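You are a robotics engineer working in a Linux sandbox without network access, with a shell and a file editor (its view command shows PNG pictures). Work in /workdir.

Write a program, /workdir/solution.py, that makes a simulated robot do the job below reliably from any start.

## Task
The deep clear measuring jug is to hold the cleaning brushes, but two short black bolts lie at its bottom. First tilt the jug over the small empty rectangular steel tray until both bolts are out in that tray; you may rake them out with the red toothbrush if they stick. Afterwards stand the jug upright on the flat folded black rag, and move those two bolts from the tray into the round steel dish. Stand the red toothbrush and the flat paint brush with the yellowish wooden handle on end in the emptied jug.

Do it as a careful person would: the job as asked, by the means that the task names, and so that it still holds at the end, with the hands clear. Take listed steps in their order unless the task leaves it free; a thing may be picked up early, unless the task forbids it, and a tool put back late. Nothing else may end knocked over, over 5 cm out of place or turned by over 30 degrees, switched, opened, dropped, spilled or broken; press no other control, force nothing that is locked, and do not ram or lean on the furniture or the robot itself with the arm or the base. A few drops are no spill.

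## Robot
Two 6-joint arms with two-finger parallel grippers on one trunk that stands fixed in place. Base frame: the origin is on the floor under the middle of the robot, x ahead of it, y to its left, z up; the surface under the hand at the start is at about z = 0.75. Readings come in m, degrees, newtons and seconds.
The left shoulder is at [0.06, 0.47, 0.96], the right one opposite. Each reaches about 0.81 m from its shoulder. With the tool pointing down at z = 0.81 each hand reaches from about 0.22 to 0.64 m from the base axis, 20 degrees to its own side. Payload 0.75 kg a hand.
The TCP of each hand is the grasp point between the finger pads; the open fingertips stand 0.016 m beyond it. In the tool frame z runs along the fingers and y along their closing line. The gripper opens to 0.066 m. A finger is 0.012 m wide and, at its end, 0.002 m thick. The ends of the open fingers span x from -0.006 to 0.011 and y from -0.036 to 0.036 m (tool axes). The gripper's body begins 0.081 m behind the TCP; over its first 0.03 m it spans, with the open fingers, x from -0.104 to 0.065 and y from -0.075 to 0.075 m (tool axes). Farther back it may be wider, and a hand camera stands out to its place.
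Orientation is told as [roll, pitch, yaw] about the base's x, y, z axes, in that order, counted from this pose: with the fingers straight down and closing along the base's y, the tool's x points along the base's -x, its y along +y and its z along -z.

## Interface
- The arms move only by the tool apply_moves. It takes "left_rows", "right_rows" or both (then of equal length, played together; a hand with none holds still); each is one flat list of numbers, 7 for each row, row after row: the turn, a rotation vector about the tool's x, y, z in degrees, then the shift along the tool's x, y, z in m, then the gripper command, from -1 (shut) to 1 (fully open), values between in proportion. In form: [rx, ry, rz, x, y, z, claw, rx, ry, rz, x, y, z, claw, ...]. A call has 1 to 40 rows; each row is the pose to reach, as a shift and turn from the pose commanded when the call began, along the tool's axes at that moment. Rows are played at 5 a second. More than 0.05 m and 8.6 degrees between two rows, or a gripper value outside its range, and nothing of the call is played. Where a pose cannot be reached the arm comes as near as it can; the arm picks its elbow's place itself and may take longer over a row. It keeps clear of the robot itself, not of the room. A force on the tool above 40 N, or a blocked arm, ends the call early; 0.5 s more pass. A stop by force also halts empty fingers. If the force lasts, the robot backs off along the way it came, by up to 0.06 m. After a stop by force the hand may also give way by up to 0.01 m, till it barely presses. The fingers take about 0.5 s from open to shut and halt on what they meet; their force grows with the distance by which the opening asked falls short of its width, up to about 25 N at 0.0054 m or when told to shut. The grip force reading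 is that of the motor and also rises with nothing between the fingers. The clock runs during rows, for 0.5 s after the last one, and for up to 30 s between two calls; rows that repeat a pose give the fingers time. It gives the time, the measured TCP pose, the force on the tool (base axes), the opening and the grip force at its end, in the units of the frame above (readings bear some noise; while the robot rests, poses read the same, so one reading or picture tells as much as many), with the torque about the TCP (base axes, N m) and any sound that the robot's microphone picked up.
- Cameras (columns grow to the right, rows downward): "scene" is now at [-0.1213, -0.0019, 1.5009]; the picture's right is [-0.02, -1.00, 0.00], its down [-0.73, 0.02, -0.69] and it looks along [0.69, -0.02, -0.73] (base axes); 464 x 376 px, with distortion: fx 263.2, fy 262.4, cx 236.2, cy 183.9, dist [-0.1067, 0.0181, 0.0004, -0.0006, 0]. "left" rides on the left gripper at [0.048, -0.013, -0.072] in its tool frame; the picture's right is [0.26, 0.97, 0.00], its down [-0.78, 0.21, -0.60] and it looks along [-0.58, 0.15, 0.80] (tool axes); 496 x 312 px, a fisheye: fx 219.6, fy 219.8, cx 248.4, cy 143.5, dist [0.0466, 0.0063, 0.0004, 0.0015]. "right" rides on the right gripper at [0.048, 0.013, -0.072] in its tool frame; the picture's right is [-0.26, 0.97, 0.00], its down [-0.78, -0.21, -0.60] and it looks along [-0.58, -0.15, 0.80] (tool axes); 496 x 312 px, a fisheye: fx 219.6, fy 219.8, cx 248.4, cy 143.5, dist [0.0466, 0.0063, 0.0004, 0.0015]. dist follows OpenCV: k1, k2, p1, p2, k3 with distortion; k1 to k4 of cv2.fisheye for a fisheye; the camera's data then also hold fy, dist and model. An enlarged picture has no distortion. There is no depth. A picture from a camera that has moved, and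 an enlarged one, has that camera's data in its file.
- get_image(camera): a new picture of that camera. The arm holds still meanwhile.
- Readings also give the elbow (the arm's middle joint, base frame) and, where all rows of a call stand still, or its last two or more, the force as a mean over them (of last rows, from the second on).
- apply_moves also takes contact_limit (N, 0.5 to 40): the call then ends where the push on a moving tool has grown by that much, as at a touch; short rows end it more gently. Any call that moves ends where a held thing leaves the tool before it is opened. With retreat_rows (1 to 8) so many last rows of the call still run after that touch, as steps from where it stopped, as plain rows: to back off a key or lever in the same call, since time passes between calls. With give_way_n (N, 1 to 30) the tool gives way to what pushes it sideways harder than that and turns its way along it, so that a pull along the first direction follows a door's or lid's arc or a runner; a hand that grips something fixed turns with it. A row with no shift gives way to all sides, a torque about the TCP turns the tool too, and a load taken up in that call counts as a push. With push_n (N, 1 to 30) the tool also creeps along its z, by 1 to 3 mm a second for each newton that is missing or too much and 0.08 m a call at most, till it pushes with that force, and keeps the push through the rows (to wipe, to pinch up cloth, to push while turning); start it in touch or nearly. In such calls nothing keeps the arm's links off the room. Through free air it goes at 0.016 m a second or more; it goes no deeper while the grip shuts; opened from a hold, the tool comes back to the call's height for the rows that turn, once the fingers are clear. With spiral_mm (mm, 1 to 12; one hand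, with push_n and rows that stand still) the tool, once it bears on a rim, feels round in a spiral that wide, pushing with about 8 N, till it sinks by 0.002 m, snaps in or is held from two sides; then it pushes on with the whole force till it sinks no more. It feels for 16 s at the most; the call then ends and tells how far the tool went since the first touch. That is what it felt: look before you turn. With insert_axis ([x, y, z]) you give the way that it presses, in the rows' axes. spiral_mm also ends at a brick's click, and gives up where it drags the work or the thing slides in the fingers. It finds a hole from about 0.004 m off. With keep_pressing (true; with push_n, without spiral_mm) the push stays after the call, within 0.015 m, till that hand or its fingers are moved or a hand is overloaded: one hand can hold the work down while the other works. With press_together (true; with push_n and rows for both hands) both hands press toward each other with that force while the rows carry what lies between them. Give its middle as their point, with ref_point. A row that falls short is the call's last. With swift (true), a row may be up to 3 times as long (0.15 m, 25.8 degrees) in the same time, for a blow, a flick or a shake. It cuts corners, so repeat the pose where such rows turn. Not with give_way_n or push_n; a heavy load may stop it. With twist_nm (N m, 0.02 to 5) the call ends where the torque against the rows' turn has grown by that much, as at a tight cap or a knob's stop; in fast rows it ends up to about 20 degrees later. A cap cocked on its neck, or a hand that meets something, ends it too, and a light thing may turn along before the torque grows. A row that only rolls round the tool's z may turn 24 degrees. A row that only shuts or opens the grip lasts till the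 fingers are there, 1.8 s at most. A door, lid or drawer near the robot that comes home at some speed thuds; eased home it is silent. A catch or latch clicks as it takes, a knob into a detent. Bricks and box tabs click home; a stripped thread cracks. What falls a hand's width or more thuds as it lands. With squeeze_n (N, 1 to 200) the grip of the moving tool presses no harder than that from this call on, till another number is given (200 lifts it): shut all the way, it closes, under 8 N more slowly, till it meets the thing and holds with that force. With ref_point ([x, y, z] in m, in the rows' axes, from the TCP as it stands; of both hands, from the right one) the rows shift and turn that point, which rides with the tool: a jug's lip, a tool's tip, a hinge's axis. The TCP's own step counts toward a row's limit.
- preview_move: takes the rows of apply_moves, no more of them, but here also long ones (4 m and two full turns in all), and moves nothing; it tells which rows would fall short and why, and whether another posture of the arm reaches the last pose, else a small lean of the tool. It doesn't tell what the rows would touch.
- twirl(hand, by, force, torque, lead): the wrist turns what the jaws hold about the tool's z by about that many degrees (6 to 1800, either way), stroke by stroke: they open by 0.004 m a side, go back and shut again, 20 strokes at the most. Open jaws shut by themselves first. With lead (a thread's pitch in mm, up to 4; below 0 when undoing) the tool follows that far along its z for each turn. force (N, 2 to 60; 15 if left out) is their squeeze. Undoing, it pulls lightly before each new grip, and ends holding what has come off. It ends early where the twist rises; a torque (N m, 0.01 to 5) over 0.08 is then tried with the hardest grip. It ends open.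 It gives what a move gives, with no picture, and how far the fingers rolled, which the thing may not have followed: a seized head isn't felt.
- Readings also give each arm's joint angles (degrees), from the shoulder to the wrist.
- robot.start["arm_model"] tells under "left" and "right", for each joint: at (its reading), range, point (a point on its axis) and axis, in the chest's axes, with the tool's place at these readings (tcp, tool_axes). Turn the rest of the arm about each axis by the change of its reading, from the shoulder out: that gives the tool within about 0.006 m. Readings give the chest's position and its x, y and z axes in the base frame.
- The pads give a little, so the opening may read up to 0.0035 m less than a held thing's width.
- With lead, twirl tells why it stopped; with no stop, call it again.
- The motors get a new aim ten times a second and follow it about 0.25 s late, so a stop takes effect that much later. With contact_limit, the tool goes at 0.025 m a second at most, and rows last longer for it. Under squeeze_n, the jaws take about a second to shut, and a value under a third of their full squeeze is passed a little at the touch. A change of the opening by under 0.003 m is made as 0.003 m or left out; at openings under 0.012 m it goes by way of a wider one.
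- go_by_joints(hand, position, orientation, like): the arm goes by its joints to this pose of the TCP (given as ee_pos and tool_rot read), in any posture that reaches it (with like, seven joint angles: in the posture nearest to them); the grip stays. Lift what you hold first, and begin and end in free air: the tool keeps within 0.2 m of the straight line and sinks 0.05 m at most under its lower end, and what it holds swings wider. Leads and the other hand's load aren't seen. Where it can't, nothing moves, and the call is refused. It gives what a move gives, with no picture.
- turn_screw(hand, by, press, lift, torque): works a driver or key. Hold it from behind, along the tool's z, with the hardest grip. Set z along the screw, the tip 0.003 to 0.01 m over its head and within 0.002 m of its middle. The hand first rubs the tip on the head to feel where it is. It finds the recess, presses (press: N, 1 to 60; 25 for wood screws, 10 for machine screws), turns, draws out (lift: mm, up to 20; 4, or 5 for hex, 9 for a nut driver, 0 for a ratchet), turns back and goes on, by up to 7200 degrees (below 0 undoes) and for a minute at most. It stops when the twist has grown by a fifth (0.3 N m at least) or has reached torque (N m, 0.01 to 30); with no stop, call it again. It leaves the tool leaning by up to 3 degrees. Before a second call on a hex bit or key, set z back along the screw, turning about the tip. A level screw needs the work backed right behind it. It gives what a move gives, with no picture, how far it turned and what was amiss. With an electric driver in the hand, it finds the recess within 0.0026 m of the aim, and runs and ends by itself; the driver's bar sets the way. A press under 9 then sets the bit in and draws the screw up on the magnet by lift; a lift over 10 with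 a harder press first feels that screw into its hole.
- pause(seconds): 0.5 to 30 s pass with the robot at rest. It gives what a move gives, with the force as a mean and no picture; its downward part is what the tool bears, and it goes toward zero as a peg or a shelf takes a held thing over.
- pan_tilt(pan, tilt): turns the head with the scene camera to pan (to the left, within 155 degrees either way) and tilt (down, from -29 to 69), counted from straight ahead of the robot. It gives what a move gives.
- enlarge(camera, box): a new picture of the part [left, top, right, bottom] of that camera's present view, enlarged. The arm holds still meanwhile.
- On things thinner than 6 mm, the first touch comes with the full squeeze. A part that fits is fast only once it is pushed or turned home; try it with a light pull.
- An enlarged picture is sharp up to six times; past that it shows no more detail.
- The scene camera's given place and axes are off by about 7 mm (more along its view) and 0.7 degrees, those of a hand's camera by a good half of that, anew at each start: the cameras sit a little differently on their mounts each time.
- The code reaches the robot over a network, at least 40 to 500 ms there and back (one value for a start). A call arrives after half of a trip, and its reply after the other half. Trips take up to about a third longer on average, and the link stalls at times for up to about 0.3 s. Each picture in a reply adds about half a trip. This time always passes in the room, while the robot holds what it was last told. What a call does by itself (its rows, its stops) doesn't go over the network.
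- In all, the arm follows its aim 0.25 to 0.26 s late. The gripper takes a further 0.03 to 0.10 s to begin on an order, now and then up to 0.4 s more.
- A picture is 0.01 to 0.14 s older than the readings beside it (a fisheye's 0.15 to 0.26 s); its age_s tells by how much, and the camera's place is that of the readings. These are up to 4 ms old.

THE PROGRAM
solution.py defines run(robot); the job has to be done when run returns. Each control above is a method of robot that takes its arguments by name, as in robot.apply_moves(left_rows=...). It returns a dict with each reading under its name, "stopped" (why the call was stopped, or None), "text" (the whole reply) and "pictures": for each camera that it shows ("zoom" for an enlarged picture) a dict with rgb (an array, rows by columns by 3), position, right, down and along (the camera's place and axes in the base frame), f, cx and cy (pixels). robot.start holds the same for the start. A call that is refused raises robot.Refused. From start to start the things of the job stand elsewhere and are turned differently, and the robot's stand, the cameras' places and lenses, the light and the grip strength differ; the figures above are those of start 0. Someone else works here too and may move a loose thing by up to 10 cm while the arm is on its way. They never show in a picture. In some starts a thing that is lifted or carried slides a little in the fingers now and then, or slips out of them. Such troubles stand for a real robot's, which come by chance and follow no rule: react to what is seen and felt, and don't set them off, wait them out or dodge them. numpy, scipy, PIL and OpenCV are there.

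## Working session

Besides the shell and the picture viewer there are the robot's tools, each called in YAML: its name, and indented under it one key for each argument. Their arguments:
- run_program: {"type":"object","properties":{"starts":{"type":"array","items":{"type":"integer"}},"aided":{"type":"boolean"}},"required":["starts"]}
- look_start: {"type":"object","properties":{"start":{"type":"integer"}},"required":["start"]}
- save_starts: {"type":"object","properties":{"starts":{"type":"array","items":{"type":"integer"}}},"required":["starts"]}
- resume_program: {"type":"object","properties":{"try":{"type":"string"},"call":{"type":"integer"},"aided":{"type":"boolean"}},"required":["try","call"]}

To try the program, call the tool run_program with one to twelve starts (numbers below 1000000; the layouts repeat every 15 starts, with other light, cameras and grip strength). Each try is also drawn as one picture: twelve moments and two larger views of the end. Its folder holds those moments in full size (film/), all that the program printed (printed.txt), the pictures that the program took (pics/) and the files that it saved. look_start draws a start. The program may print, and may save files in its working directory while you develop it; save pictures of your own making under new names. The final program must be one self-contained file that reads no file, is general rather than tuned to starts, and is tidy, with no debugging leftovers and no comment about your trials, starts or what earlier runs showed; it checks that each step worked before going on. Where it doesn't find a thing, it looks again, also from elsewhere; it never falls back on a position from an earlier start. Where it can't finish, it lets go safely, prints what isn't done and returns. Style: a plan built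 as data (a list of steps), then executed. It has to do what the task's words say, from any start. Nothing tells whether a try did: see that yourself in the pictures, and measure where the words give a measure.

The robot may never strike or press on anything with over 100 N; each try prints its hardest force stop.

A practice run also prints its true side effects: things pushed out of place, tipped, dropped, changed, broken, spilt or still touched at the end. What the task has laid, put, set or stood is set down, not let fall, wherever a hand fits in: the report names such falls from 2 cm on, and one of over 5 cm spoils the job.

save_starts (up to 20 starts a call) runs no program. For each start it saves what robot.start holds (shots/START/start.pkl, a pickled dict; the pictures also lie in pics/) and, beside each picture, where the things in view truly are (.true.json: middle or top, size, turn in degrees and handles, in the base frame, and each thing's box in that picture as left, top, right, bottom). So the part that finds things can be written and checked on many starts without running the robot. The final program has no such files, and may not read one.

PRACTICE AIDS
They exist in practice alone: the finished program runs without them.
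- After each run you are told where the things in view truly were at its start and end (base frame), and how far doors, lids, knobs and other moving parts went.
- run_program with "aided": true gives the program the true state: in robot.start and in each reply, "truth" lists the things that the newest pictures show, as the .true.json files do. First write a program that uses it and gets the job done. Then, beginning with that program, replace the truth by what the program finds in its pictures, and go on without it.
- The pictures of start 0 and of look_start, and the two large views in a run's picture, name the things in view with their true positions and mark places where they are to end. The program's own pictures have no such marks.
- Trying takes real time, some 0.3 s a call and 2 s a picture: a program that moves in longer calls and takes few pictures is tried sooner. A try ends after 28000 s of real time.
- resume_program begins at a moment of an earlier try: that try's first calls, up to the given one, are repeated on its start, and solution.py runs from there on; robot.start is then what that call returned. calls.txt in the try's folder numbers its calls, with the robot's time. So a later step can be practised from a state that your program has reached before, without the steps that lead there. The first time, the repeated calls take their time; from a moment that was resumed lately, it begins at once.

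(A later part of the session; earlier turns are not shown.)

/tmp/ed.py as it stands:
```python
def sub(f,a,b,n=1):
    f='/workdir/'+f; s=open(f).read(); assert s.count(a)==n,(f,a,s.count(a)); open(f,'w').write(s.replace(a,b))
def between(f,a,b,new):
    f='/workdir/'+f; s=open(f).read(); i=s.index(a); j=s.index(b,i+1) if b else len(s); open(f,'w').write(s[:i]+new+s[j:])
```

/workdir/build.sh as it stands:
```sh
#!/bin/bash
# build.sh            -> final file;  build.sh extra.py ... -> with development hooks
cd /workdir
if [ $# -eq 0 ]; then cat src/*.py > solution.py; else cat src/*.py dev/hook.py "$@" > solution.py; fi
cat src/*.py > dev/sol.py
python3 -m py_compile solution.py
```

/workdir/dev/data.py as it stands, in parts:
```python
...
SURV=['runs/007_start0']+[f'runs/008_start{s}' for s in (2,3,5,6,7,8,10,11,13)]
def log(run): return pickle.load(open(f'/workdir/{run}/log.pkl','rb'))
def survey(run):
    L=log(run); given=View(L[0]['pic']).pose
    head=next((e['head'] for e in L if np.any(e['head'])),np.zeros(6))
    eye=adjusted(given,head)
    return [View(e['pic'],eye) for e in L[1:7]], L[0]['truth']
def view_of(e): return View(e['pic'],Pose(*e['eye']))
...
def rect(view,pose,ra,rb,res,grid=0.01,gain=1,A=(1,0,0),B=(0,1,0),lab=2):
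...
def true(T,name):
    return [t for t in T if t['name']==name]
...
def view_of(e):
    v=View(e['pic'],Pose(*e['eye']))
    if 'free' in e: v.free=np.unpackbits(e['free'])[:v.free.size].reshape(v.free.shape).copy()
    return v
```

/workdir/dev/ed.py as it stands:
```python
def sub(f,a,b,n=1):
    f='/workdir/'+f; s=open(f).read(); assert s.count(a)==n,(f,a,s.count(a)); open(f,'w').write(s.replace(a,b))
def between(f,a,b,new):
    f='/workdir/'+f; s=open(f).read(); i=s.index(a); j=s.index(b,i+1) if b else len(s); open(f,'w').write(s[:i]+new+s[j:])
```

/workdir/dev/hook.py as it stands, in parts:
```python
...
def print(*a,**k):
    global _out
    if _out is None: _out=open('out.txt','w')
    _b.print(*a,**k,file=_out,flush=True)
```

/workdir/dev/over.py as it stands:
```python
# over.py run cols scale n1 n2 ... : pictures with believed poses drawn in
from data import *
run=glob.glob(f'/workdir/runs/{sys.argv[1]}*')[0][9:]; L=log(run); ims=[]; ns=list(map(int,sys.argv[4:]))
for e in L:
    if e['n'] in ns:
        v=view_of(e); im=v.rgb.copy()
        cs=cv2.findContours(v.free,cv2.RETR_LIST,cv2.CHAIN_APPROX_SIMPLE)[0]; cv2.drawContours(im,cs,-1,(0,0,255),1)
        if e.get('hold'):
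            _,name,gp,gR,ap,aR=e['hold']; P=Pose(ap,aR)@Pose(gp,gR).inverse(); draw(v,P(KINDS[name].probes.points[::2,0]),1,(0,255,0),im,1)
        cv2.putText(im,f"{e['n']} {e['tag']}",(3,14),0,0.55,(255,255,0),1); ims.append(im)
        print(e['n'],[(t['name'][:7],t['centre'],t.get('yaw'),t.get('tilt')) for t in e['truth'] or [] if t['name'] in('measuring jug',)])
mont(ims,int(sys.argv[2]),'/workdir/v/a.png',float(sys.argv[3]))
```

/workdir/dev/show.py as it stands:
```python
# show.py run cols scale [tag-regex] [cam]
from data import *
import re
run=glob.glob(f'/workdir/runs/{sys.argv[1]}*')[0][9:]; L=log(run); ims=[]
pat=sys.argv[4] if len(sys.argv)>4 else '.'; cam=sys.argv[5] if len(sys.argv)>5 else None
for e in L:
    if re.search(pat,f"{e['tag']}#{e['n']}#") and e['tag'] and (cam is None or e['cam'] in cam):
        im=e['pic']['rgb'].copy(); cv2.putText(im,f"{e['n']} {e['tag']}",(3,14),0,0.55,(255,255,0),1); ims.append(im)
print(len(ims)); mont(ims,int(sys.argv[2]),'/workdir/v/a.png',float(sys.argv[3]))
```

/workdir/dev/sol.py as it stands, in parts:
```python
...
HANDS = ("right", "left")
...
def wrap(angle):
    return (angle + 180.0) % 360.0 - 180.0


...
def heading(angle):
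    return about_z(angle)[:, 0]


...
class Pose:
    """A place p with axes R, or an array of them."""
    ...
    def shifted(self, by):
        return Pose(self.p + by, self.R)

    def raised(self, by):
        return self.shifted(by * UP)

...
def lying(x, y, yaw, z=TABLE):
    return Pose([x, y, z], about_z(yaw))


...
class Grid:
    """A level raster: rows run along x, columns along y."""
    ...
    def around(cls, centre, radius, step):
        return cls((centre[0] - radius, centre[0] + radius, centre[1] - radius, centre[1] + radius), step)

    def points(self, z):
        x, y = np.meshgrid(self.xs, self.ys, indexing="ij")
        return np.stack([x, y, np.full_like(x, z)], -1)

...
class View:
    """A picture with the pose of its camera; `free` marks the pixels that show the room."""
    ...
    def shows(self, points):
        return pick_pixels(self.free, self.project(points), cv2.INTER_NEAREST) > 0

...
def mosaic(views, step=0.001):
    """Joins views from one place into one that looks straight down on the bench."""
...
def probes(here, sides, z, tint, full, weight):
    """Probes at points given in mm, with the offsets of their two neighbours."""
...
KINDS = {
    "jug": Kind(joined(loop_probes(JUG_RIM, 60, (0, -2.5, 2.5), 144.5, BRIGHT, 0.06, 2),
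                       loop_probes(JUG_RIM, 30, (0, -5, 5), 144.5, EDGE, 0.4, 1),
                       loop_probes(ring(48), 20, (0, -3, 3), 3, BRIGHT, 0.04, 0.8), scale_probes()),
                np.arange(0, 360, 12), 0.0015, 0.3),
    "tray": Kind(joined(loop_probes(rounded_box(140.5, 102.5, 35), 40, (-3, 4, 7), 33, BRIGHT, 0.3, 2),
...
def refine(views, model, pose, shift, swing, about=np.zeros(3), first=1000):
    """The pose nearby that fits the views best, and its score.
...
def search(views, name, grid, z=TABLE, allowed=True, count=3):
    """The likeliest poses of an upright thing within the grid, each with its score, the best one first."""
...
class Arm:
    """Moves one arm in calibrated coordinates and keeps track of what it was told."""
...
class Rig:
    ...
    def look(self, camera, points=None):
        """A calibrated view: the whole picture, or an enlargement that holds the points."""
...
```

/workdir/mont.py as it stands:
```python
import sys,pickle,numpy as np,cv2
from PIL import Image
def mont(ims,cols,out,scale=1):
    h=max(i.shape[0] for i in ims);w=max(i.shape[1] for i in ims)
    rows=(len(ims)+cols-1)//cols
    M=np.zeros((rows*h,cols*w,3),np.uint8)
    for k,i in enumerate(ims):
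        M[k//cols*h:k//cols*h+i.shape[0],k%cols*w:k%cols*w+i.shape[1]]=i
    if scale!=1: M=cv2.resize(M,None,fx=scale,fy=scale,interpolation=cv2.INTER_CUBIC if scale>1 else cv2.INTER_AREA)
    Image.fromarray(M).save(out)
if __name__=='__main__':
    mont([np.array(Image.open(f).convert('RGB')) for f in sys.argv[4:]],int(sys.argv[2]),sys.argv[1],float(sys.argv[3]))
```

run_program:
  starts: [0,1,2,15]
  aided: true

```text
start 0: the program ran to its end; ended at 246 s after 127 calls; force stops 0; side effects: none; picture: runs/014_start0/film.png
truly, at the start (base frame, m): measuring jug middle [0.45, -0.115, 0.822], turned -90.0 degrees; small steel tray middle [0.43, -0.38, 0.766], turned -90.0 degrees; folded dark rag middle [0.397, 0.259, 0.757], turned -101.0 degrees; short bolt middle [0.45, -0.092, 0.759], turned -90.0 degrees; steel parts dish middle [0.725, -0.239, 0.771], turned -97.0 degrees; short bolt middle [0.45, -0.132, 0.759], turned -90.0 degrees; old toothbrush middle [0.34, -0.191, 0.757], turned -90.0 degrees; parts brush middle [0.27, -0.205, 0.754], turned -125.0 degrees; green cloth middle [0.437, -0.605, 0.762], its own corners [[0.346, -0.63, 0.751], [0.424, -0.682, 0.751], [0.491, -0.572, 0.751], [0.333, -0.575, 0.751]], 46% lying open
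truly, at the end (base frame, m): measuring jug middle [0.456, -0.117, 0.822], turned -93.0 degrees; small steel tray middle [0.43, -0.38, 0.766], turned -90.0 degrees; folded dark rag middle [0.397, 0.259, 0.757], turned -101.0 degrees; short bolt middle [0.465, -0.315, 0.759], turned 120.0 degrees; steel parts dish middle [0.725, -0.239, 0.771], turned -97.0 degrees; short bolt middle [0.503, -0.367, 0.759], turned 53.0 degrees; old toothbrush middle [0.34, -0.191, 0.757], turned -90.0 degrees; parts brush middle [0.27, -0.205, 0.754], turned -125.0 degrees; green cloth middle [0.437, -0.605, 0.762], its own corners [[0.346, -0.63, 0.751], [0.424, -0.682, 0.751], [0.491, -0.572, 0.751], [0.333, -0.575, 0.751]], 46% lying open; red screwdriver middle [0.527, 0.63, 0.77], turned -32.0 degrees; ratchet handle middle [0.579, 0.722, 0.804], turned -165.0 degrees; club hammer middle [0.662, 0.707, 0.789], turned -163.0 degrees; unwashed fork leg middle [0.283, -0.938, 0.772], turned -90.0 degrees
B70 slack 21.70093985940349 clear 0.0023192632122086693
B70 lift w 0.009 0.009 gf 24.8 tilt 4 2 dyaw 1 off [ 1.  2. -1.]
pour az 40 1.47
B70 poured w 0.009 0.009 gf 24.7 tilt 130 129 dyaw -2 off [-2.  1. -2.]
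B70 back w 0.009 0.0084 gf 25.2 tilt 4 0 dyaw -1 off [-0.  2. -0.]
B50 slack 15.60501559377564 clear 0.0012188410897810951
B50 lift w 0.0095 0.0092 gf 25.1 tilt 5 2 dyaw 2 off [ 1. -0. -4.]
pour az 180 1.71
B50 poured w 0.0095 0.0095 gf 25.1 tilt 133 130 dyaw 3 off [-2. -9. -6.]
B50 back w 0.0095 0.0095 gf 25.0 tilt 5 0 dyaw -1 off [-0. -9. -3.]
B60 slack 25.96515482393057 clear 0.0005873675214475015
B60 lift w 0.0084 0.0084 gf 25.5 tilt 6 2 dyaw 0 off [-1. -1. -3.]
B60 12 w 0.0084 0.0087 gf 14.1 tilt 9 2 dyaw -2 off [-1. -3. -9.]
B60 7 w 0.0084 0.009 gf 8.0 tilt 9 2 dyaw -2 off [-2. -3. -9.]
B60 4 w 0.0084 0.0092 gf 5.6 tilt 10 2 dyaw -1 off [ -2.  -2. -10.]
245.6

start 1: the program ran to its end; ended at 244 s after 124 calls; force stops 0; side effects: none; picture: runs/014_start1/film.png
truly, at the start (base frame, m): measuring jug middle [0.45, -0.015, 0.822], turned -90.0 degrees; small steel tray middle [0.43, -0.28, 0.766], turned -90.0 degrees; folded dark rag middle [0.349, 0.315, 0.757], turned -55.0 degrees; steel parts dish middle [0.631, -0.041, 0.771], turned 134.0 degrees; old toothbrush middle [0.283, 0.012, 0.757], turned 150.0 degrees; parts brush middle [0.256, -0.165, 0.754], turned -112.0 degrees
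truly, at the end (base frame, m): measuring jug middle [0.481, 0.013, 0.822], turned -70.0 degrees; small steel tray middle [0.43, -0.28, 0.766], turned -90.0 degrees; folded dark rag middle [0.349, 0.315, 0.757], turned -55.0 degrees; short bolt middle [0.47, 0.031, 0.759], turned -65.0 degrees; steel parts dish middle [0.631, -0.041, 0.771], turned 134.0 degrees; short bolt middle [0.482, 0.0, 0.759], turned -62.0 degrees; old toothbrush middle [0.283, 0.012, 0.757], turned 150.0 degrees; parts brush middle [0.256, -0.165, 0.754], turned -112.0 degrees; unwashed fork leg middle [0.283, -0.838, 0.772], turned -90.0 degrees; green cloth middle [0.437, -0.506, 0.762], its own corners [[0.346, -0.53, 0.751], [0.424, -0.582, 0.751], [0.491, -0.472, 0.751], [0.333, -0.475, 0.751]], 46% lying open; red screwdriver middle [0.527, 0.73, 0.77], turned -32.0 degrees; fork inner tube middle [0.372, -0.89, 0.762], turned 0.0 degrees
B70 slack 30.76307138052912 clear 0.0023192632122086693
B70 lift w 0.0 0.0 gf 25.7 tilt 0 2 dyaw 5 off [  8.  -8. -61.]
pour az 60 1.57
B70 poured w 0.0 0.0 gf 25.7 tilt 0 130 dyaw -143 off [-120.  133.  269.]
B70 back w 0.0 0.0 gf 25.5 tilt 0 1 dyaw 36 off [ 364.  132. -100.]
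B50 slack 23.89101726005169 clear 0.0012188410897811084
B50 lift w 0.0 0.0 gf 23.8 tilt 0 2 dyaw 7 off [ 12. -16. -58.]
pour az 180 1.53
B50 poured w 0.0 0.0 gf 23.4 tilt 0 130 dyaw 102 off [  59. -292.   61.]
B50 back w 0.0 0.0 gf 24.1 tilt 0 1 dyaw -77 off [  88. -292.  -92.]
B60 slack 21.66004521053368 clear 0.0005873675214474884
B60 lift w 0.0 0.0 gf 25.4 tilt 0 2 dyaw 6 off [ 17. -20. -57.]
B60 12 w 0.0 0.0 gf 25.7 tilt 0 2 dyaw 6 off [ 16. -19. -58.]
B60 7 w 0.0 0.0 gf 26.3 tilt 0 2 dyaw 6 off [ 16. -19. -59.]
B60 4 w 0.0 0.0 gf 26.1 tilt 0 1 dyaw 6 off [ 15. -19. -61.]
243.5

start 2: the program ran to its end; ended at 242 s after 125 calls; force stops 0; side effects: measuring jug tipped; picture: runs/014_start2/film.png
truly, at the start (base frame, m): measuring jug middle [0.45, -0.115, 0.822], turned -90.0 degrees; small steel tray middle [0.43, -0.38, 0.766], turned -90.0 degrees; folded dark rag middle [0.362, 0.16, 0.757], turned 18.0 degrees; short bolt middle [0.45, -0.092, 0.759], turned -90.0 degrees; steel parts dish middle [0.713, -0.179, 0.771], turned -47.0 degrees; short bolt middle [0.45, -0.132, 0.759], turned -90.0 degrees; old toothbrush middle [0.34, -0.191, 0.757], turned -90.0 degrees; parts brush middle [0.28, -0.257, 0.754], turned -90.0 degrees; green cloth middle [0.437, -0.605, 0.762], its own corners [[0.346, -0.63, 0.751], [0.424, -0.682, 0.751], [0.491, -0.572, 0.751], [0.333, -0.575, 0.751]], 46% lying open
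truly, at the end (base frame, m): measuring jug middle [0.532, -0.2, 0.798], turned -17.0 degrees; small steel tray middle [0.43, -0.381, 0.766], turned -90.0 degrees; folded dark rag middle [0.362, 0.16, 0.757], turned 18.0 degrees; short bolt middle [0.489, -0.379, 0.759], turned 48.0 degrees; steel parts dish middle [0.713, -0.179, 0.771], turned -47.0 degrees; short bolt middle [0.475, -0.355, 0.759], turned 29.0 degrees; old toothbrush middle [0.34, -0.191, 0.757], turned -90.0 degrees; parts brush middle [0.28, -0.257, 0.754], turned -90.0 degrees; green cloth middle [0.437, -0.605, 0.762], its own corners [[0.346, -0.63, 0.751], [0.424, -0.682, 0.751], [0.491, -0.572, 0.751], [0.333, -0.575, 0.751]], 46% lying open; red screwdriver middle [0.527, 0.63, 0.77], turned -32.0 degrees; unwashed fork leg middle [0.283, -0.938, 0.772], turned -90.0 degrees; ratchet handle middle [0.579, 0.722, 0.804], turned -165.0 degrees; club hammer middle [0.662, 0.707, 0.789], turned -163.0 degrees
B70 slack 20.24255017627604 clear 0.0023192632122086693
B70 lift w 0.0085 0.0084 gf 32.8 tilt 4 2 dyaw 1 off [-1.  1. -3.]
pour az 40 1.52
B70 poured w 0.0085 0.006 gf 33.1 tilt 131 130 dyaw -1 off [-1. 11.  3.]
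B70 back w 0.0085 0.006 gf 33.5 tilt 9 0 dyaw 1 off [ 2. 10.  2.]
B50 slack 21.264319477522868 clear 0.001218841089781112
B50 lift w 0.0 0.0 gf 25.5 tilt 86 3 dyaw 73 off [ -77. -111.  -85.]
pour az 180 1.63
B50 poured w 0.0 0.0 gf 25.4 tilt 86 131 dyaw 163 off [ 128. -175.   14.]
B50 back w 0.0 0.0 gf 25.8 tilt 86 0 dyaw -17 off [   8. -178. -111.]
B60 slack 22.29504266354511 clear 0.0005873675214475514
B60 lift w 0.0 0.0 gf 25.9 tilt 86 3 dyaw 0 off [ -8.  -4. -80.]
B60 12 w 0.0 0.0 gf 25.5 tilt 86 3 dyaw 0 off [ -7.  -4. -81.]
B60 7 w 0.0 0.0 gf 25.8 tilt 86 3 dyaw 0 off [ -7.  -4. -82.]
B60 4 w 0.0 0.0 gf 26.0 tilt 86 2 dyaw 0 off [ -6.  -3. -83.]
241.6

start 15: the program ran to its end; ended at 261 s after 129 calls; force stops 0; side effects: none; picture: runs/014_start15/film.png
truly, at the start (base frame, m): measuring jug middle [0.45, -0.115, 0.822], turned -90.0 degrees; small steel tray middle [0.43, -0.38, 0.766], turned -90.0 degrees; folded dark rag middle [0.397, 0.259, 0.757], turned -101.0 degrees; short bolt middle [0.45, -0.092, 0.759], turned -90.0 degrees; steel parts dish middle [0.725, -0.239, 0.771], turned -97.0 degrees; short bolt middle [0.45, -0.132, 0.759], turned -90.0 degrees; old toothbrush middle [0.34, -0.191, 0.757], turned -90.0 degrees; parts brush middle [0.27, -0.205, 0.754], turned -125.0 degrees; green cloth middle [0.437, -0.605, 0.762], its own corners [[0.346, -0.63, 0.751], [0.424, -0.682, 0.751], [0.491, -0.572, 0.751], [0.333, -0.575, 0.751]], 46% lying open
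truly, at the end (base frame, m): measuring jug middle [0.451, -0.132, 0.822], turned -85.0 degrees; small steel tray middle [0.43, -0.38, 0.766], turned -90.0 degrees; folded dark rag middle [0.397, 0.259, 0.757], turned -101.0 degrees; short bolt middle [0.489, -0.317, 0.759], turned 116.0 degrees; steel parts dish middle [0.725, -0.239, 0.771], turned -97.0 degrees; short bolt middle [0.469, -0.345, 0.759], turned 60.0 degrees; old toothbrush middle [0.34, -0.191, 0.757], turned -90.0 degrees; parts brush middle [0.27, -0.205, 0.754], turned -125.0 degrees; green cloth middle [0.437, -0.605, 0.762], its own corners [[0.346, -0.63, 0.751], [0.424, -0.682, 0.751], [0.491, -0.572, 0.751], [0.333, -0.575, 0.751]], 46% lying open; red screwdriver middle [0.527, 0.63, 0.77], turned -32.0 degrees; unwashed fork leg middle [0.283, -0.938, 0.772], turned -90.0 degrees; ratchet handle middle [0.579, 0.722, 0.804], turned -165.0 degrees; club hammer middle [0.662, 0.707, 0.789], turned -163.0 degrees
B70 slack 21.316823677396826 clear 0.0023192632122086693
B70 lift w 0.0088 0.0088 gf 28.1 tilt 3 2 dyaw 2 off [ 2.  3. -1.]
pour az 40 1.49
B70 poured w 0.0088 0.0084 gf 28.4 tilt 130 129 dyaw -2 off [-1.  3.  0.]
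B70 back w 0.0088 0.0088 gf 28.2 tilt 1 0 dyaw 2 off [ 4.  2. -1.]
B50 slack 14.491842341965963 clear 0.0012188410897811311
B50 lift w 0.0095 0.0091 gf 28.3 tilt 5 2 dyaw 2 off [-2. -1. -4.]
pour az 180 1.71
B50 poured w 0.0095 0.0091 gf 28.6 tilt 133 130 dyaw -2 off [-0. -1. -6.]
B50 back w 0.0095 0.0095 gf 28.0 tilt 3 0 dyaw 2 off [-4. -1. -3.]
B60 slack 24.022387111199798 clear 0.0005873675214475021
B60 lift w 0.0073 0.0066 gf 28.1 tilt 9 3 dyaw 0 off [-1.  0. -4.]
B60 12 w 0.0073 0.007 gf 12.4 tilt 9 3 dyaw 0 off [-1.  1. -5.]
B60 7 w 0.0073 0.007 gf 8.2 tilt 9 3 dyaw 0 off [-2.  1. -5.]
B60 4 w 0.0073 0.0077 gf 4.5 tilt 11 3 dyaw 1 off [-2.  3. -8.]
260.9
```

```bash
cd /workdir/dev; cat > tr.py <<'E'
from data import *
run=glob.glob(f'/workdir/runs/{sys.argv[1]}*')[0][9:]; L=log(run); last={}
for e in L:
    for t in e['truth'] or []:
        if any(k in t['name'] for k in sys.argv[2:]) and 'bolt' not in t['name']:
            cur=(t['centre'],t.get('yaw'),t.get('tilt'))
            if t['name'] not in last or np.abs(np.subtract(cur[0],last[t['name']][0])).max()>0.003: print(e['n'],e['read']['clock'],e['tag'],t['name'][:9],*cur); last[t['name']]=cur
E
python3 tr.py 014_start1/ jug; python3 tr.py 014_start2 jug; cd ..; grep -A8 "RESULT B70 slack" runs/014_start1/out.txt | cut -c1-200;  grep -B14 "RESULT B50 lift" runs/014_start2/out.txt | cut -c1-200
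```

```text
4 7.5  measuring [0.45, -0.115, 0.822] -90.0 0
55 112.3 B70 measuring [0.448, -0.12, 0.88] -89.0 4
60 127.1 B70 measuring [0.395, -0.387, 0.898] 39.0 131
63 132.5 B70 measuring [0.332, -0.442, 0.915] -140.0 9
70 143.8 B70 measuring [0.428, -0.114, 0.822] -90.0 0
74 153.1 B50 measuring [0.532, -0.2, 0.798] -17.0 86
RESULT B70 slack 30.76307138052912 clear 0.0023192632122086693
  #44 t=95.8 r n=3 p=[ 0.259 -0.631  1.105] z=[-0.01  0.02 -1.  ] q=[-40. -18. 101.   1.  98.  -5.] w=0.032 gf=0.1 F=[-1.2, 3.7, -2.8]
  #45 t=100.7 r n=21 p=[ 0.392 -0.077  0.888] z=[ 0.94 -0.   -0.34] q=[ 70.  34. 104. -90.  62. 135.] w=0.032 gf=0.0 F=[1.0, 3.1, 4.8]
  #46 t=102.1 r n=4 p=[ 0.391 -0.078  0.877] z=[ 0.94 -0.   -0.34] q=[ 70.  35. 104. -91.  62. 136.] w=0.032 gf=0.1 F=[0.0, 1.3, 4.7]
  #49 t=104.5 r n=7 p=[ 0.429 -0.078  0.858] z=[ 0.94  0.   -0.34] q=[ 65.  39. 100. -95.  58. 137.] w=0.032 gf=0.0 F=[-7.7, -11.4, 7.2]
  #50 t=105.5 r n=2 p=[ 0.432 -0.077  0.859] z=[ 0.94  0.   -0.35] q=[ 65.  39. 100. -95.  58. 136.] w=0.032 gf=0.0 F=[-6.6, -10.4, 5.2]
  #51 t=106.5 r n=2 p=[ 0.433 -0.077  0.859] z=[ 0.94  0.   -0.34] q=[ 65.  39. 100. -95.  58. 136.] w=0.032 gf=0.0 F=[-3.9, -5.7, 4.1]
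  #52 t=108.0 r n=3 p=[ 0.433 -0.077  0.86 ] z=[ 0.94  0.   -0.34] q=[ 65.  39. 100. -95.  58. 136.] w=0.0 gf=25.8 F=[-4.3, -6.9, 3.1]
  #53 t=110.2 r n=8 p=[ 0.433 -0.08   0.923] z=[ 0.94 -0.01 -0.35] q=[ 65.  31. 100. -89.  58. 124.] w=0.0 gf=25.7 F=[2.5, 5.0, -8.0]
  #66 t=139.8 r n=4 p=[ 0.443 -0.203  0.862] z=[ 0.94  0.01 -0.34] q=[  52.   28.  124. -112.   55.  156.] w=0.006 gf=33.2 F=[-6.2, -8.4, 7.3]
  #67 t=140.8 r n=2 p=[ 0.443 -0.202  0.862] z=[ 0.94  0.   -0.33] q=[  53.   28.  124. -111.   55.  155.] w=0.006 gf=32.7 F=[-8.2, -10.7, 6.3]
  #68 t=142.2 r n=3 p=[ 0.443 -0.203  0.862] z=[ 0.94 -0.   -0.34] q=[  53.   28.  124. -111.   55.  155.] w=0.032 gf=0.1 F=[-6.1, -9.3, 6.6]
  #69 t=143.8 r n=5 p=[ 0.401 -0.202  0.865] z=[ 0.94 -0.   -0.35] q=[  59.   25.  129. -106.   58.  154.] w=0.032 gf=0.0 F=[9.0, 10.3, -11.2]
RESULT B50 slack 21.264319477522868 clear 0.001218841089781112
  #71 t=145.2 r n=3 p=[ 0.401 -0.202  0.865] z=[ 0.94 -0.   -0.35] q=[  59.   25.  129. -106.   58.  154.] w=0.032 gf=0.0 F=[7.0, 9.2, -10.2]
  #72 t=151.7 r n=29 p=[ 0.387 -0.202  0.897] z=[ 0.77  0.   -0.63] q=[ 56.  11. 126. -76.  40. -58.] w=0.032 gf=0.0 F=[0.5, 3.4, 5.5]
  #73 t=153.1 r n=4 p=[ 0.385 -0.204  0.88 ] z=[ 0.77 -0.01 -0.64] q=[ 56.  14. 126. -78.  40. -55.] w=0.032 gf=0.0 F=[0.7, 1.3, 5.8]
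  #76 t=155.5 r n=7 p=[ 0.413 -0.203  0.848] z=[ 0.76 -0.01 -0.65] q=[ 52.  21. 123. -85.  36. -51.] w=0.032 gf=0.1 F=[-9.9, -9.5, 5.2]
  #77 t=156.5 r n=2 p=[ 0.418 -0.204  0.849] z=[ 0.76 -0.   -0.65] q=[ 51.  21. 123. -86.  36. -51.] w=0.032 gf=0.1 F=[-8.3, -6.1, 1.1]
  #78 t=157.6 r n=2 p=[ 0.419 -0.203  0.85 ] z=[ 0.76 -0.   -0.65] q=[ 51.  21. 122. -85.  36. -51.] w=0.032 gf=0.0 F=[-4.0, -7.6, -3.0]
  #79 t=158.6 r n=2 p=[ 0.419 -0.201  0.852] z=[ 0.77  0.   -0.64] q=[ 51.  21. 122. -86.  36. -50.] w=0.032 gf=0.1 F=[1.9, -0.4, -2.8]
  #80 t=160.0 r n=3 p=[ 0.419 -0.2    0.853] z=[ 0.77  0.   -0.64] q=[ 51.  20. 122. -86.  37. -50.] w=0.0 gf=25.4 F=[1.7, 0.1, -2.2]
  #81 t=162.0 r n=7 p=[ 0.415 -0.205  0.916] z=[ 0.75 -0.02 -0.66] q=[ 51.  11. 120. -68.  39. -73.] w=0.0 gf=25.5 F=[-0.2, -1.0, -9.4]
RESULT B50 lift w 0.0 0.0 gf 25.5 tilt 86 3 dyaw 73 off [ -77. -111.  -85.]Traceback (most recent call last):
  File "/workdir/dev/tr.py", line 2, in <module>
    run=glob.glob(f'/workdir/runs/{sys.argv[1]}*')[0][9:]; L=log(run); last={}
                                                             ~~~^^^^^
  File "/workdir/dev/data.py", line 6, in log
    def log(run): return pickle.load(open(f'/workdir/{run}/log.pkl','rb'))
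                                     ~~~~^^^^^^^^^^^^^^^^^^^^^^^^^^^^^^^^
FileNotFoundError: [Errno 2] No such file or directory: '/workdir/runs/014_start1/film/log.pkl'
```

```bash
cd /workdir/dev; cat >> data.py <<'E'
def find_run(p): return sorted(glob.glob(f'/workdir/runs/{p}*'),key=len)[0][9:]
E
sed -i "s|run=glob.glob(f'/workdir/runs/{sys.argv\[1\]}\*')\[0\]\[9:\]|run=find_run(sys.argv[1])|" tr.py over.py show.py; python3 tr.py 014_start1 jug; python3 - <<'E'
from data import *
ims=[]
for r,ns in (('014_start1',(43,47,48)),('014_start2',(47,48,55,63,70,74)),('014_start0',(47,48,54))):
    for e in log('runs/'+r):
        if e['n'] in ns:
            im=e['pic']['rgb'].copy(); cv2.putText(im,f"{r[4:]} {e['n']}",(3,14),0,0.55,(255,255,0),1); ims.append(im)
mont(ims,4,'/workdir/v/a.png',0.9)
E
```

```text
4 7.9  measuring [0.45, -0.015, 0.822] -90.0 0
54 110.2 B70 measuring [0.457, -0.012, 0.822] -85.0 0
81 161.6 B50 measuring [0.468, -0.003, 0.822] -77.0 0
107 221.1 B60 measuring [0.48, 0.013, 0.822] -71.0 0
```

View /workdir/v/a.png

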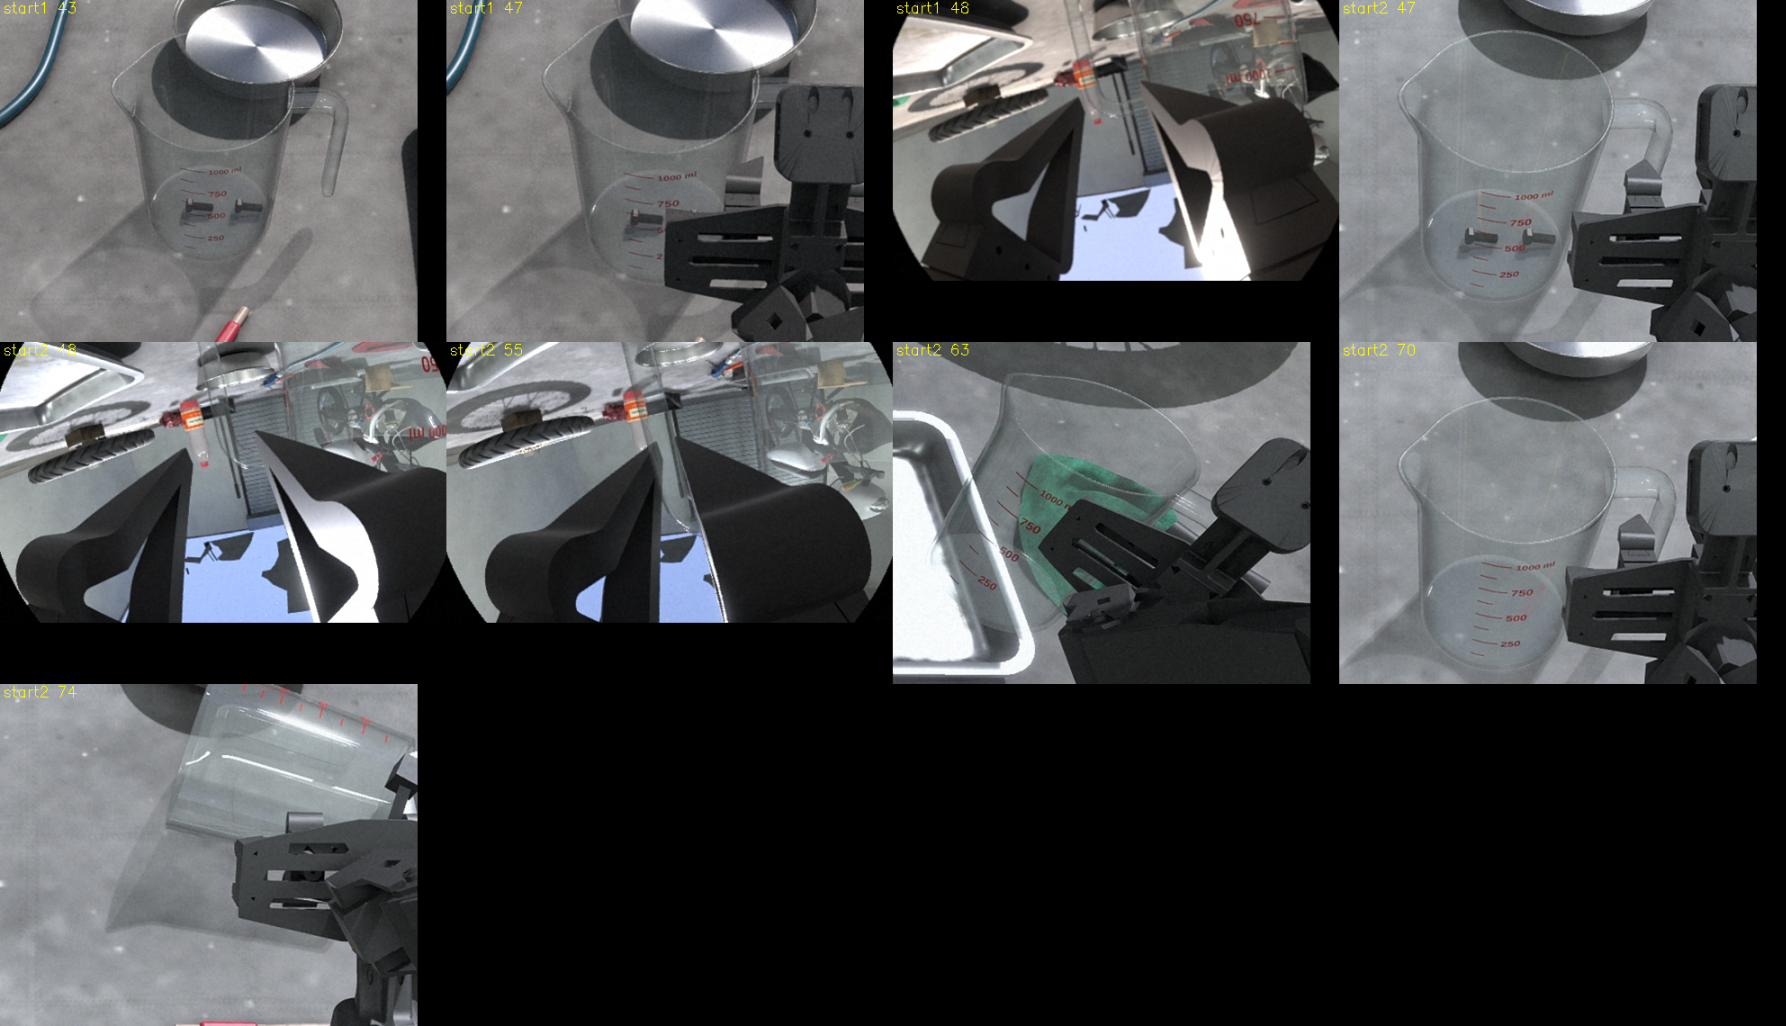

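```bash
cd /workdir/dev; cat >> data.py <<'E'
NAMES={'jug':'measuring jug','tray':'small steel tray','dish':'steel parts dish','rag':'folded dark rag','toothbrush':'old toothbrush','paint brush':'parts brush','bolt':'short bolt'}
def true_pose(t,n):
    c=np.array(t['centre']); y=t['yaw']
    if n=='jug': c=c-0.015*heading(y); y+=180
    if n=='tray': y+=90
    return lying(c[0],c[1],y)
import os
def offset(run):
    """calibrated minus true, as a function of place"""
    f=f'/workdir/{run}/off.pkl'
    if not os.path.exists(f):
        v,T=survey(run); m=mosaic(v); A=[];B=[]
        for n in('tray','dish','rag'):
            t=true_pose(true(T,NAMES[n])[0],n); p,s=search([m],n,Grid.around(t.p,0.025,KINDS[n].step),count=1)[0]; A.append(t.p[:2]); B.append(p.p[:2])
        pickle.dump((np.array(A),np.array(B)),open(f,'wb'))
    A,B=pickle.load(open(f,'rb')); return np.r_[(B-A).mean(0),0]
E
cat > mkjug.py <<'E'
from data import *
cases=[]
for run in SURV+sorted(r[9:] for r in glob.glob('/workdir/runs/*') if r[14:17]>='012' and os.path.exists(r+'/log.pkl')):
    off=offset(run); L=log(run); v,T=survey(run)
    J=true_pose(true(T,NAMES['jug'])[0],'jug').shifted(off)
    cases.append((run,0,'survey',mosaic(v).picture,None,None,(J.p,J.R)))
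    for e in L:
        t=true(e['truth'] or [],NAMES['jug'])
        if t and t[0]['tilt']<2 and t[0]['centre'][2]<0.831 and np.any(e['head']) and 'free' in e:
            J=true_pose(t[0],'jug').shifted(off).raised(t[0]['centre'][2]-0.822); v=view_of(e)
            if v.shows(J(KINDS['jug'].probes.points[:60,0])).mean()>0.4: cases.append((run,e['n'],e['cam'],e['pic'],e['eye'],e['free'],(J.p,J.R)))
pickle.dump(cases,open('/workdir/v/jug.pkl','wb')); print(len(cases))
E
cat > tjug.py <<'E'
from data import *
import time
def jug_cases():
    for run,n,cam,pic,eye,free,J in pickle.load(open('/workdir/v/jug.pkl','rb')):
        v=View(pic) if eye is None else view_of(dict(pic=pic,eye=eye,free=free))
        if eye is None: v.free&=(v.rgb.sum(2)>0)
        yield f'{run[5:]}#{n}{cam[:2]}',v,Pose(*J)
if __name__=='__main__':
    t0=time.time(); bad=0; ok=[]
    for name,v,J in list(jug_cases())[int(sys.argv[1])::int(sys.argv[2])]:
        r=search([v],'jug',Grid.around(J.p+[0.01,0.02,0],0.1,KINDS['jug'].step),J.p[2]); p,s=r[0]
        d=(p.p-J.p)[:2]*1e3; a=wrap(p.yaw-J.yaw)
        if np.hypot(*d)>6 or abs(a)>5:
            print(name,'BAD',d.round(),round(a),round(s,2),'true',round(refine([v],KINDS['jug'].probes,J,(.002,.002,0),(0,0,1))[1],2))
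        else: ok.append((name[-2:],round(s,2),round(a)))
    for c in('su','sc','ri','le'): print(c,sorted(float(s) for n,s,a in ok if n==c),'yaw',[a for n,s,a in ok if n==c])
    print(time.time()-t0)
E
cd ..; ./build.sh; cd dev; python3 mkjug.py; (python3 tjug.py 0 2 > /tmp/a.txt & python3 tjug.py 1 2 > /tmp/b.txt; wait); cat /tmp/a.txt /tmp/b.txt
```

```text
25
014_start1#0su BAD [2. 1.] -150 0.29 true 0.4
su [0.4, 0.54, 0.56, 0.57, 0.58, 0.59, 0.64, 0.65, 0.71] yaw [-3, -1, 0, 0, -1, -3, -2, -2, -1]
sc [0.65] yaw [-2]
ri [0.24, 0.26] yaw [0, 1]
le [] yaw []
18.8788959980011
su [0.51, 0.53, 0.55, 0.57, 0.57, 0.62, 0.62, 0.64, 0.66] yaw [-1, 0, 0, -1, 1, -1, -1, -2, -1]
sc [0.34, 0.39, 0.43] yaw [-2, 0, 0]
ri [] yaw []
le [] yaw []
16.840942859649658
```

```bash
cd /workdir/dev; cat >> data.py <<'E'
_S=pickle.load(open('/workdir/shots/0/start.pkl','rb'))
def add_free(e):
    if 'free' in e: return
    class F(Rig):
        def __init__(s):
            s.reading=dict(_S); s.reading.update(e['read']); s.arms={h:Arm(s,h) for h in HANDS}
            for h in HANDS: s.arms[h].errors=e['errors'][h]
        def picture(s,*a): return e['pic']
        def eye(s,*a): return Pose(*e['eye'])
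    e['free']=np.packbits(F().look(e['cam']).free)
E
python3 - <<'E'
from ed import *
sub('dev/mkjug.py'," and 'free' in e:\n            J=",":\n            add_free(e); J=")
E
python3 mkjug.py; (python3 tjug.py 0 2 > /tmp/a.txt & python3 tjug.py 1 2 > /tmp/b.txt; wait); cat /tmp/a.txt /tmp/b.txt
python3 - <<'E'
from tjug import *
C=[c for c in jug_cases() if c[0][-2:] in('sc','su')]; ims=[]
for name,v,J in C[::len(C)//10][:10]:
    J=refine([v],KINDS['jug'].probes,J,(.002,.002,0),(0,0,1))[0]
    ims.append(rect(v,J,(-0.12,0.085),(-0.03,0.2),0.0005,0.01,2.5,A=(1,0,0),B=(0,0,1)))
mont(ims,5,'/workdir/v/a.png',0.9)
E
```

```text
81
008_start2#43sc BAD [ 3. -1.] 129 -0.07 true -0.09
008_start3#43sc BAD [ 74. -24.] -32 -0.08 true -0.08
008_start5#43sc BAD [-0.  1.] -54 -0.07 true -0.08
008_start6#43sc BAD [ 78. -21.] -89 -0.07 true -0.07
008_start7#43sc BAD [-3. 98.] -54 -0.07 true -0.08
008_start8#43sc BAD [ 1. -0.] 131 -0.01 true -0.01
008_start10#43sc BAD [-73. 107.] 102 -0.07 true -0.09
008_start11#43sc BAD [ 56. -46.] 96 -0.03 true -0.04
008_start13#43sc BAD [ 2. -0.] 32 -0.04 true -0.03
014_start0#75ri BAD [ 6. -2.] 87 0.23 true 0.28
014_start1#0su BAD [2. 1.] -150 0.29 true 0.4
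014_start1#97sc BAD [ 2. -1.] -159 0.36 true 0.58
014_start1#107ri BAD [ 11. -76.] -69 0.14 true 0.01
su [0.4, 0.57, 0.57, 0.62, 0.62, 0.65] yaw [-3, -1, -2, -1, -2, -1]
sc [0.34, 0.35, 0.39, 0.43, 0.47, 0.49, 0.49, 0.53, 0.55, 0.56, 0.57, 0.61, 0.62, 0.65, 0.66, 0.67, 0.68, 0.69, 0.71, 0.73, 0.74] yaw [-2, 0, 0, -2, 2, -3, -2, -2, -1, -2, 1, -1, -1, -1, 0, 0, -2, -2, -2, -2, -2]
ri [0.22] yaw [0]
le [] yaw []
54.00572896003723
013_start0#45sc BAD [ 3. -2.] -167 0.27 true 0.49
013_start2#89sc BAD [ 3. -1.] -179 0.32 true 0.53
014_start1#54ri BAD [-61.  36.] -110 0.11 true -0.03
014_start1#74ri BAD [ 1. -1.] 156 0.15 true 0.18
014_start1#82sc BAD [ 2. -0.] 145 0.35 true 0.52
014_start1#101sc BAD [2. 0.] -158 0.36 true 0.56
su [0.51, 0.53, 0.54, 0.55, 0.56, 0.57, 0.58, 0.59, 0.64, 0.64, 0.66, 0.71] yaw [-1, -1, 0, 0, 0, 0, -1, -1, 1, -3, -2, -1]
sc [0.37, 0.4, 0.48, 0.49, 0.54, 0.55, 0.55, 0.59, 0.6, 0.62, 0.64, 0.64, 0.64, 0.65, 0.65, 0.69, 0.7, 0.72, 0.75] yaw [-2, -2, -1, 0, -1, -3, -2, -2, -2, -2, -1, 0, 1, 1, 1, 0, 0, 0, -2]
ri [0.24, 0.25, 0.26] yaw [0, 1, -2]
le [] yaw []
53.30263829231262
```

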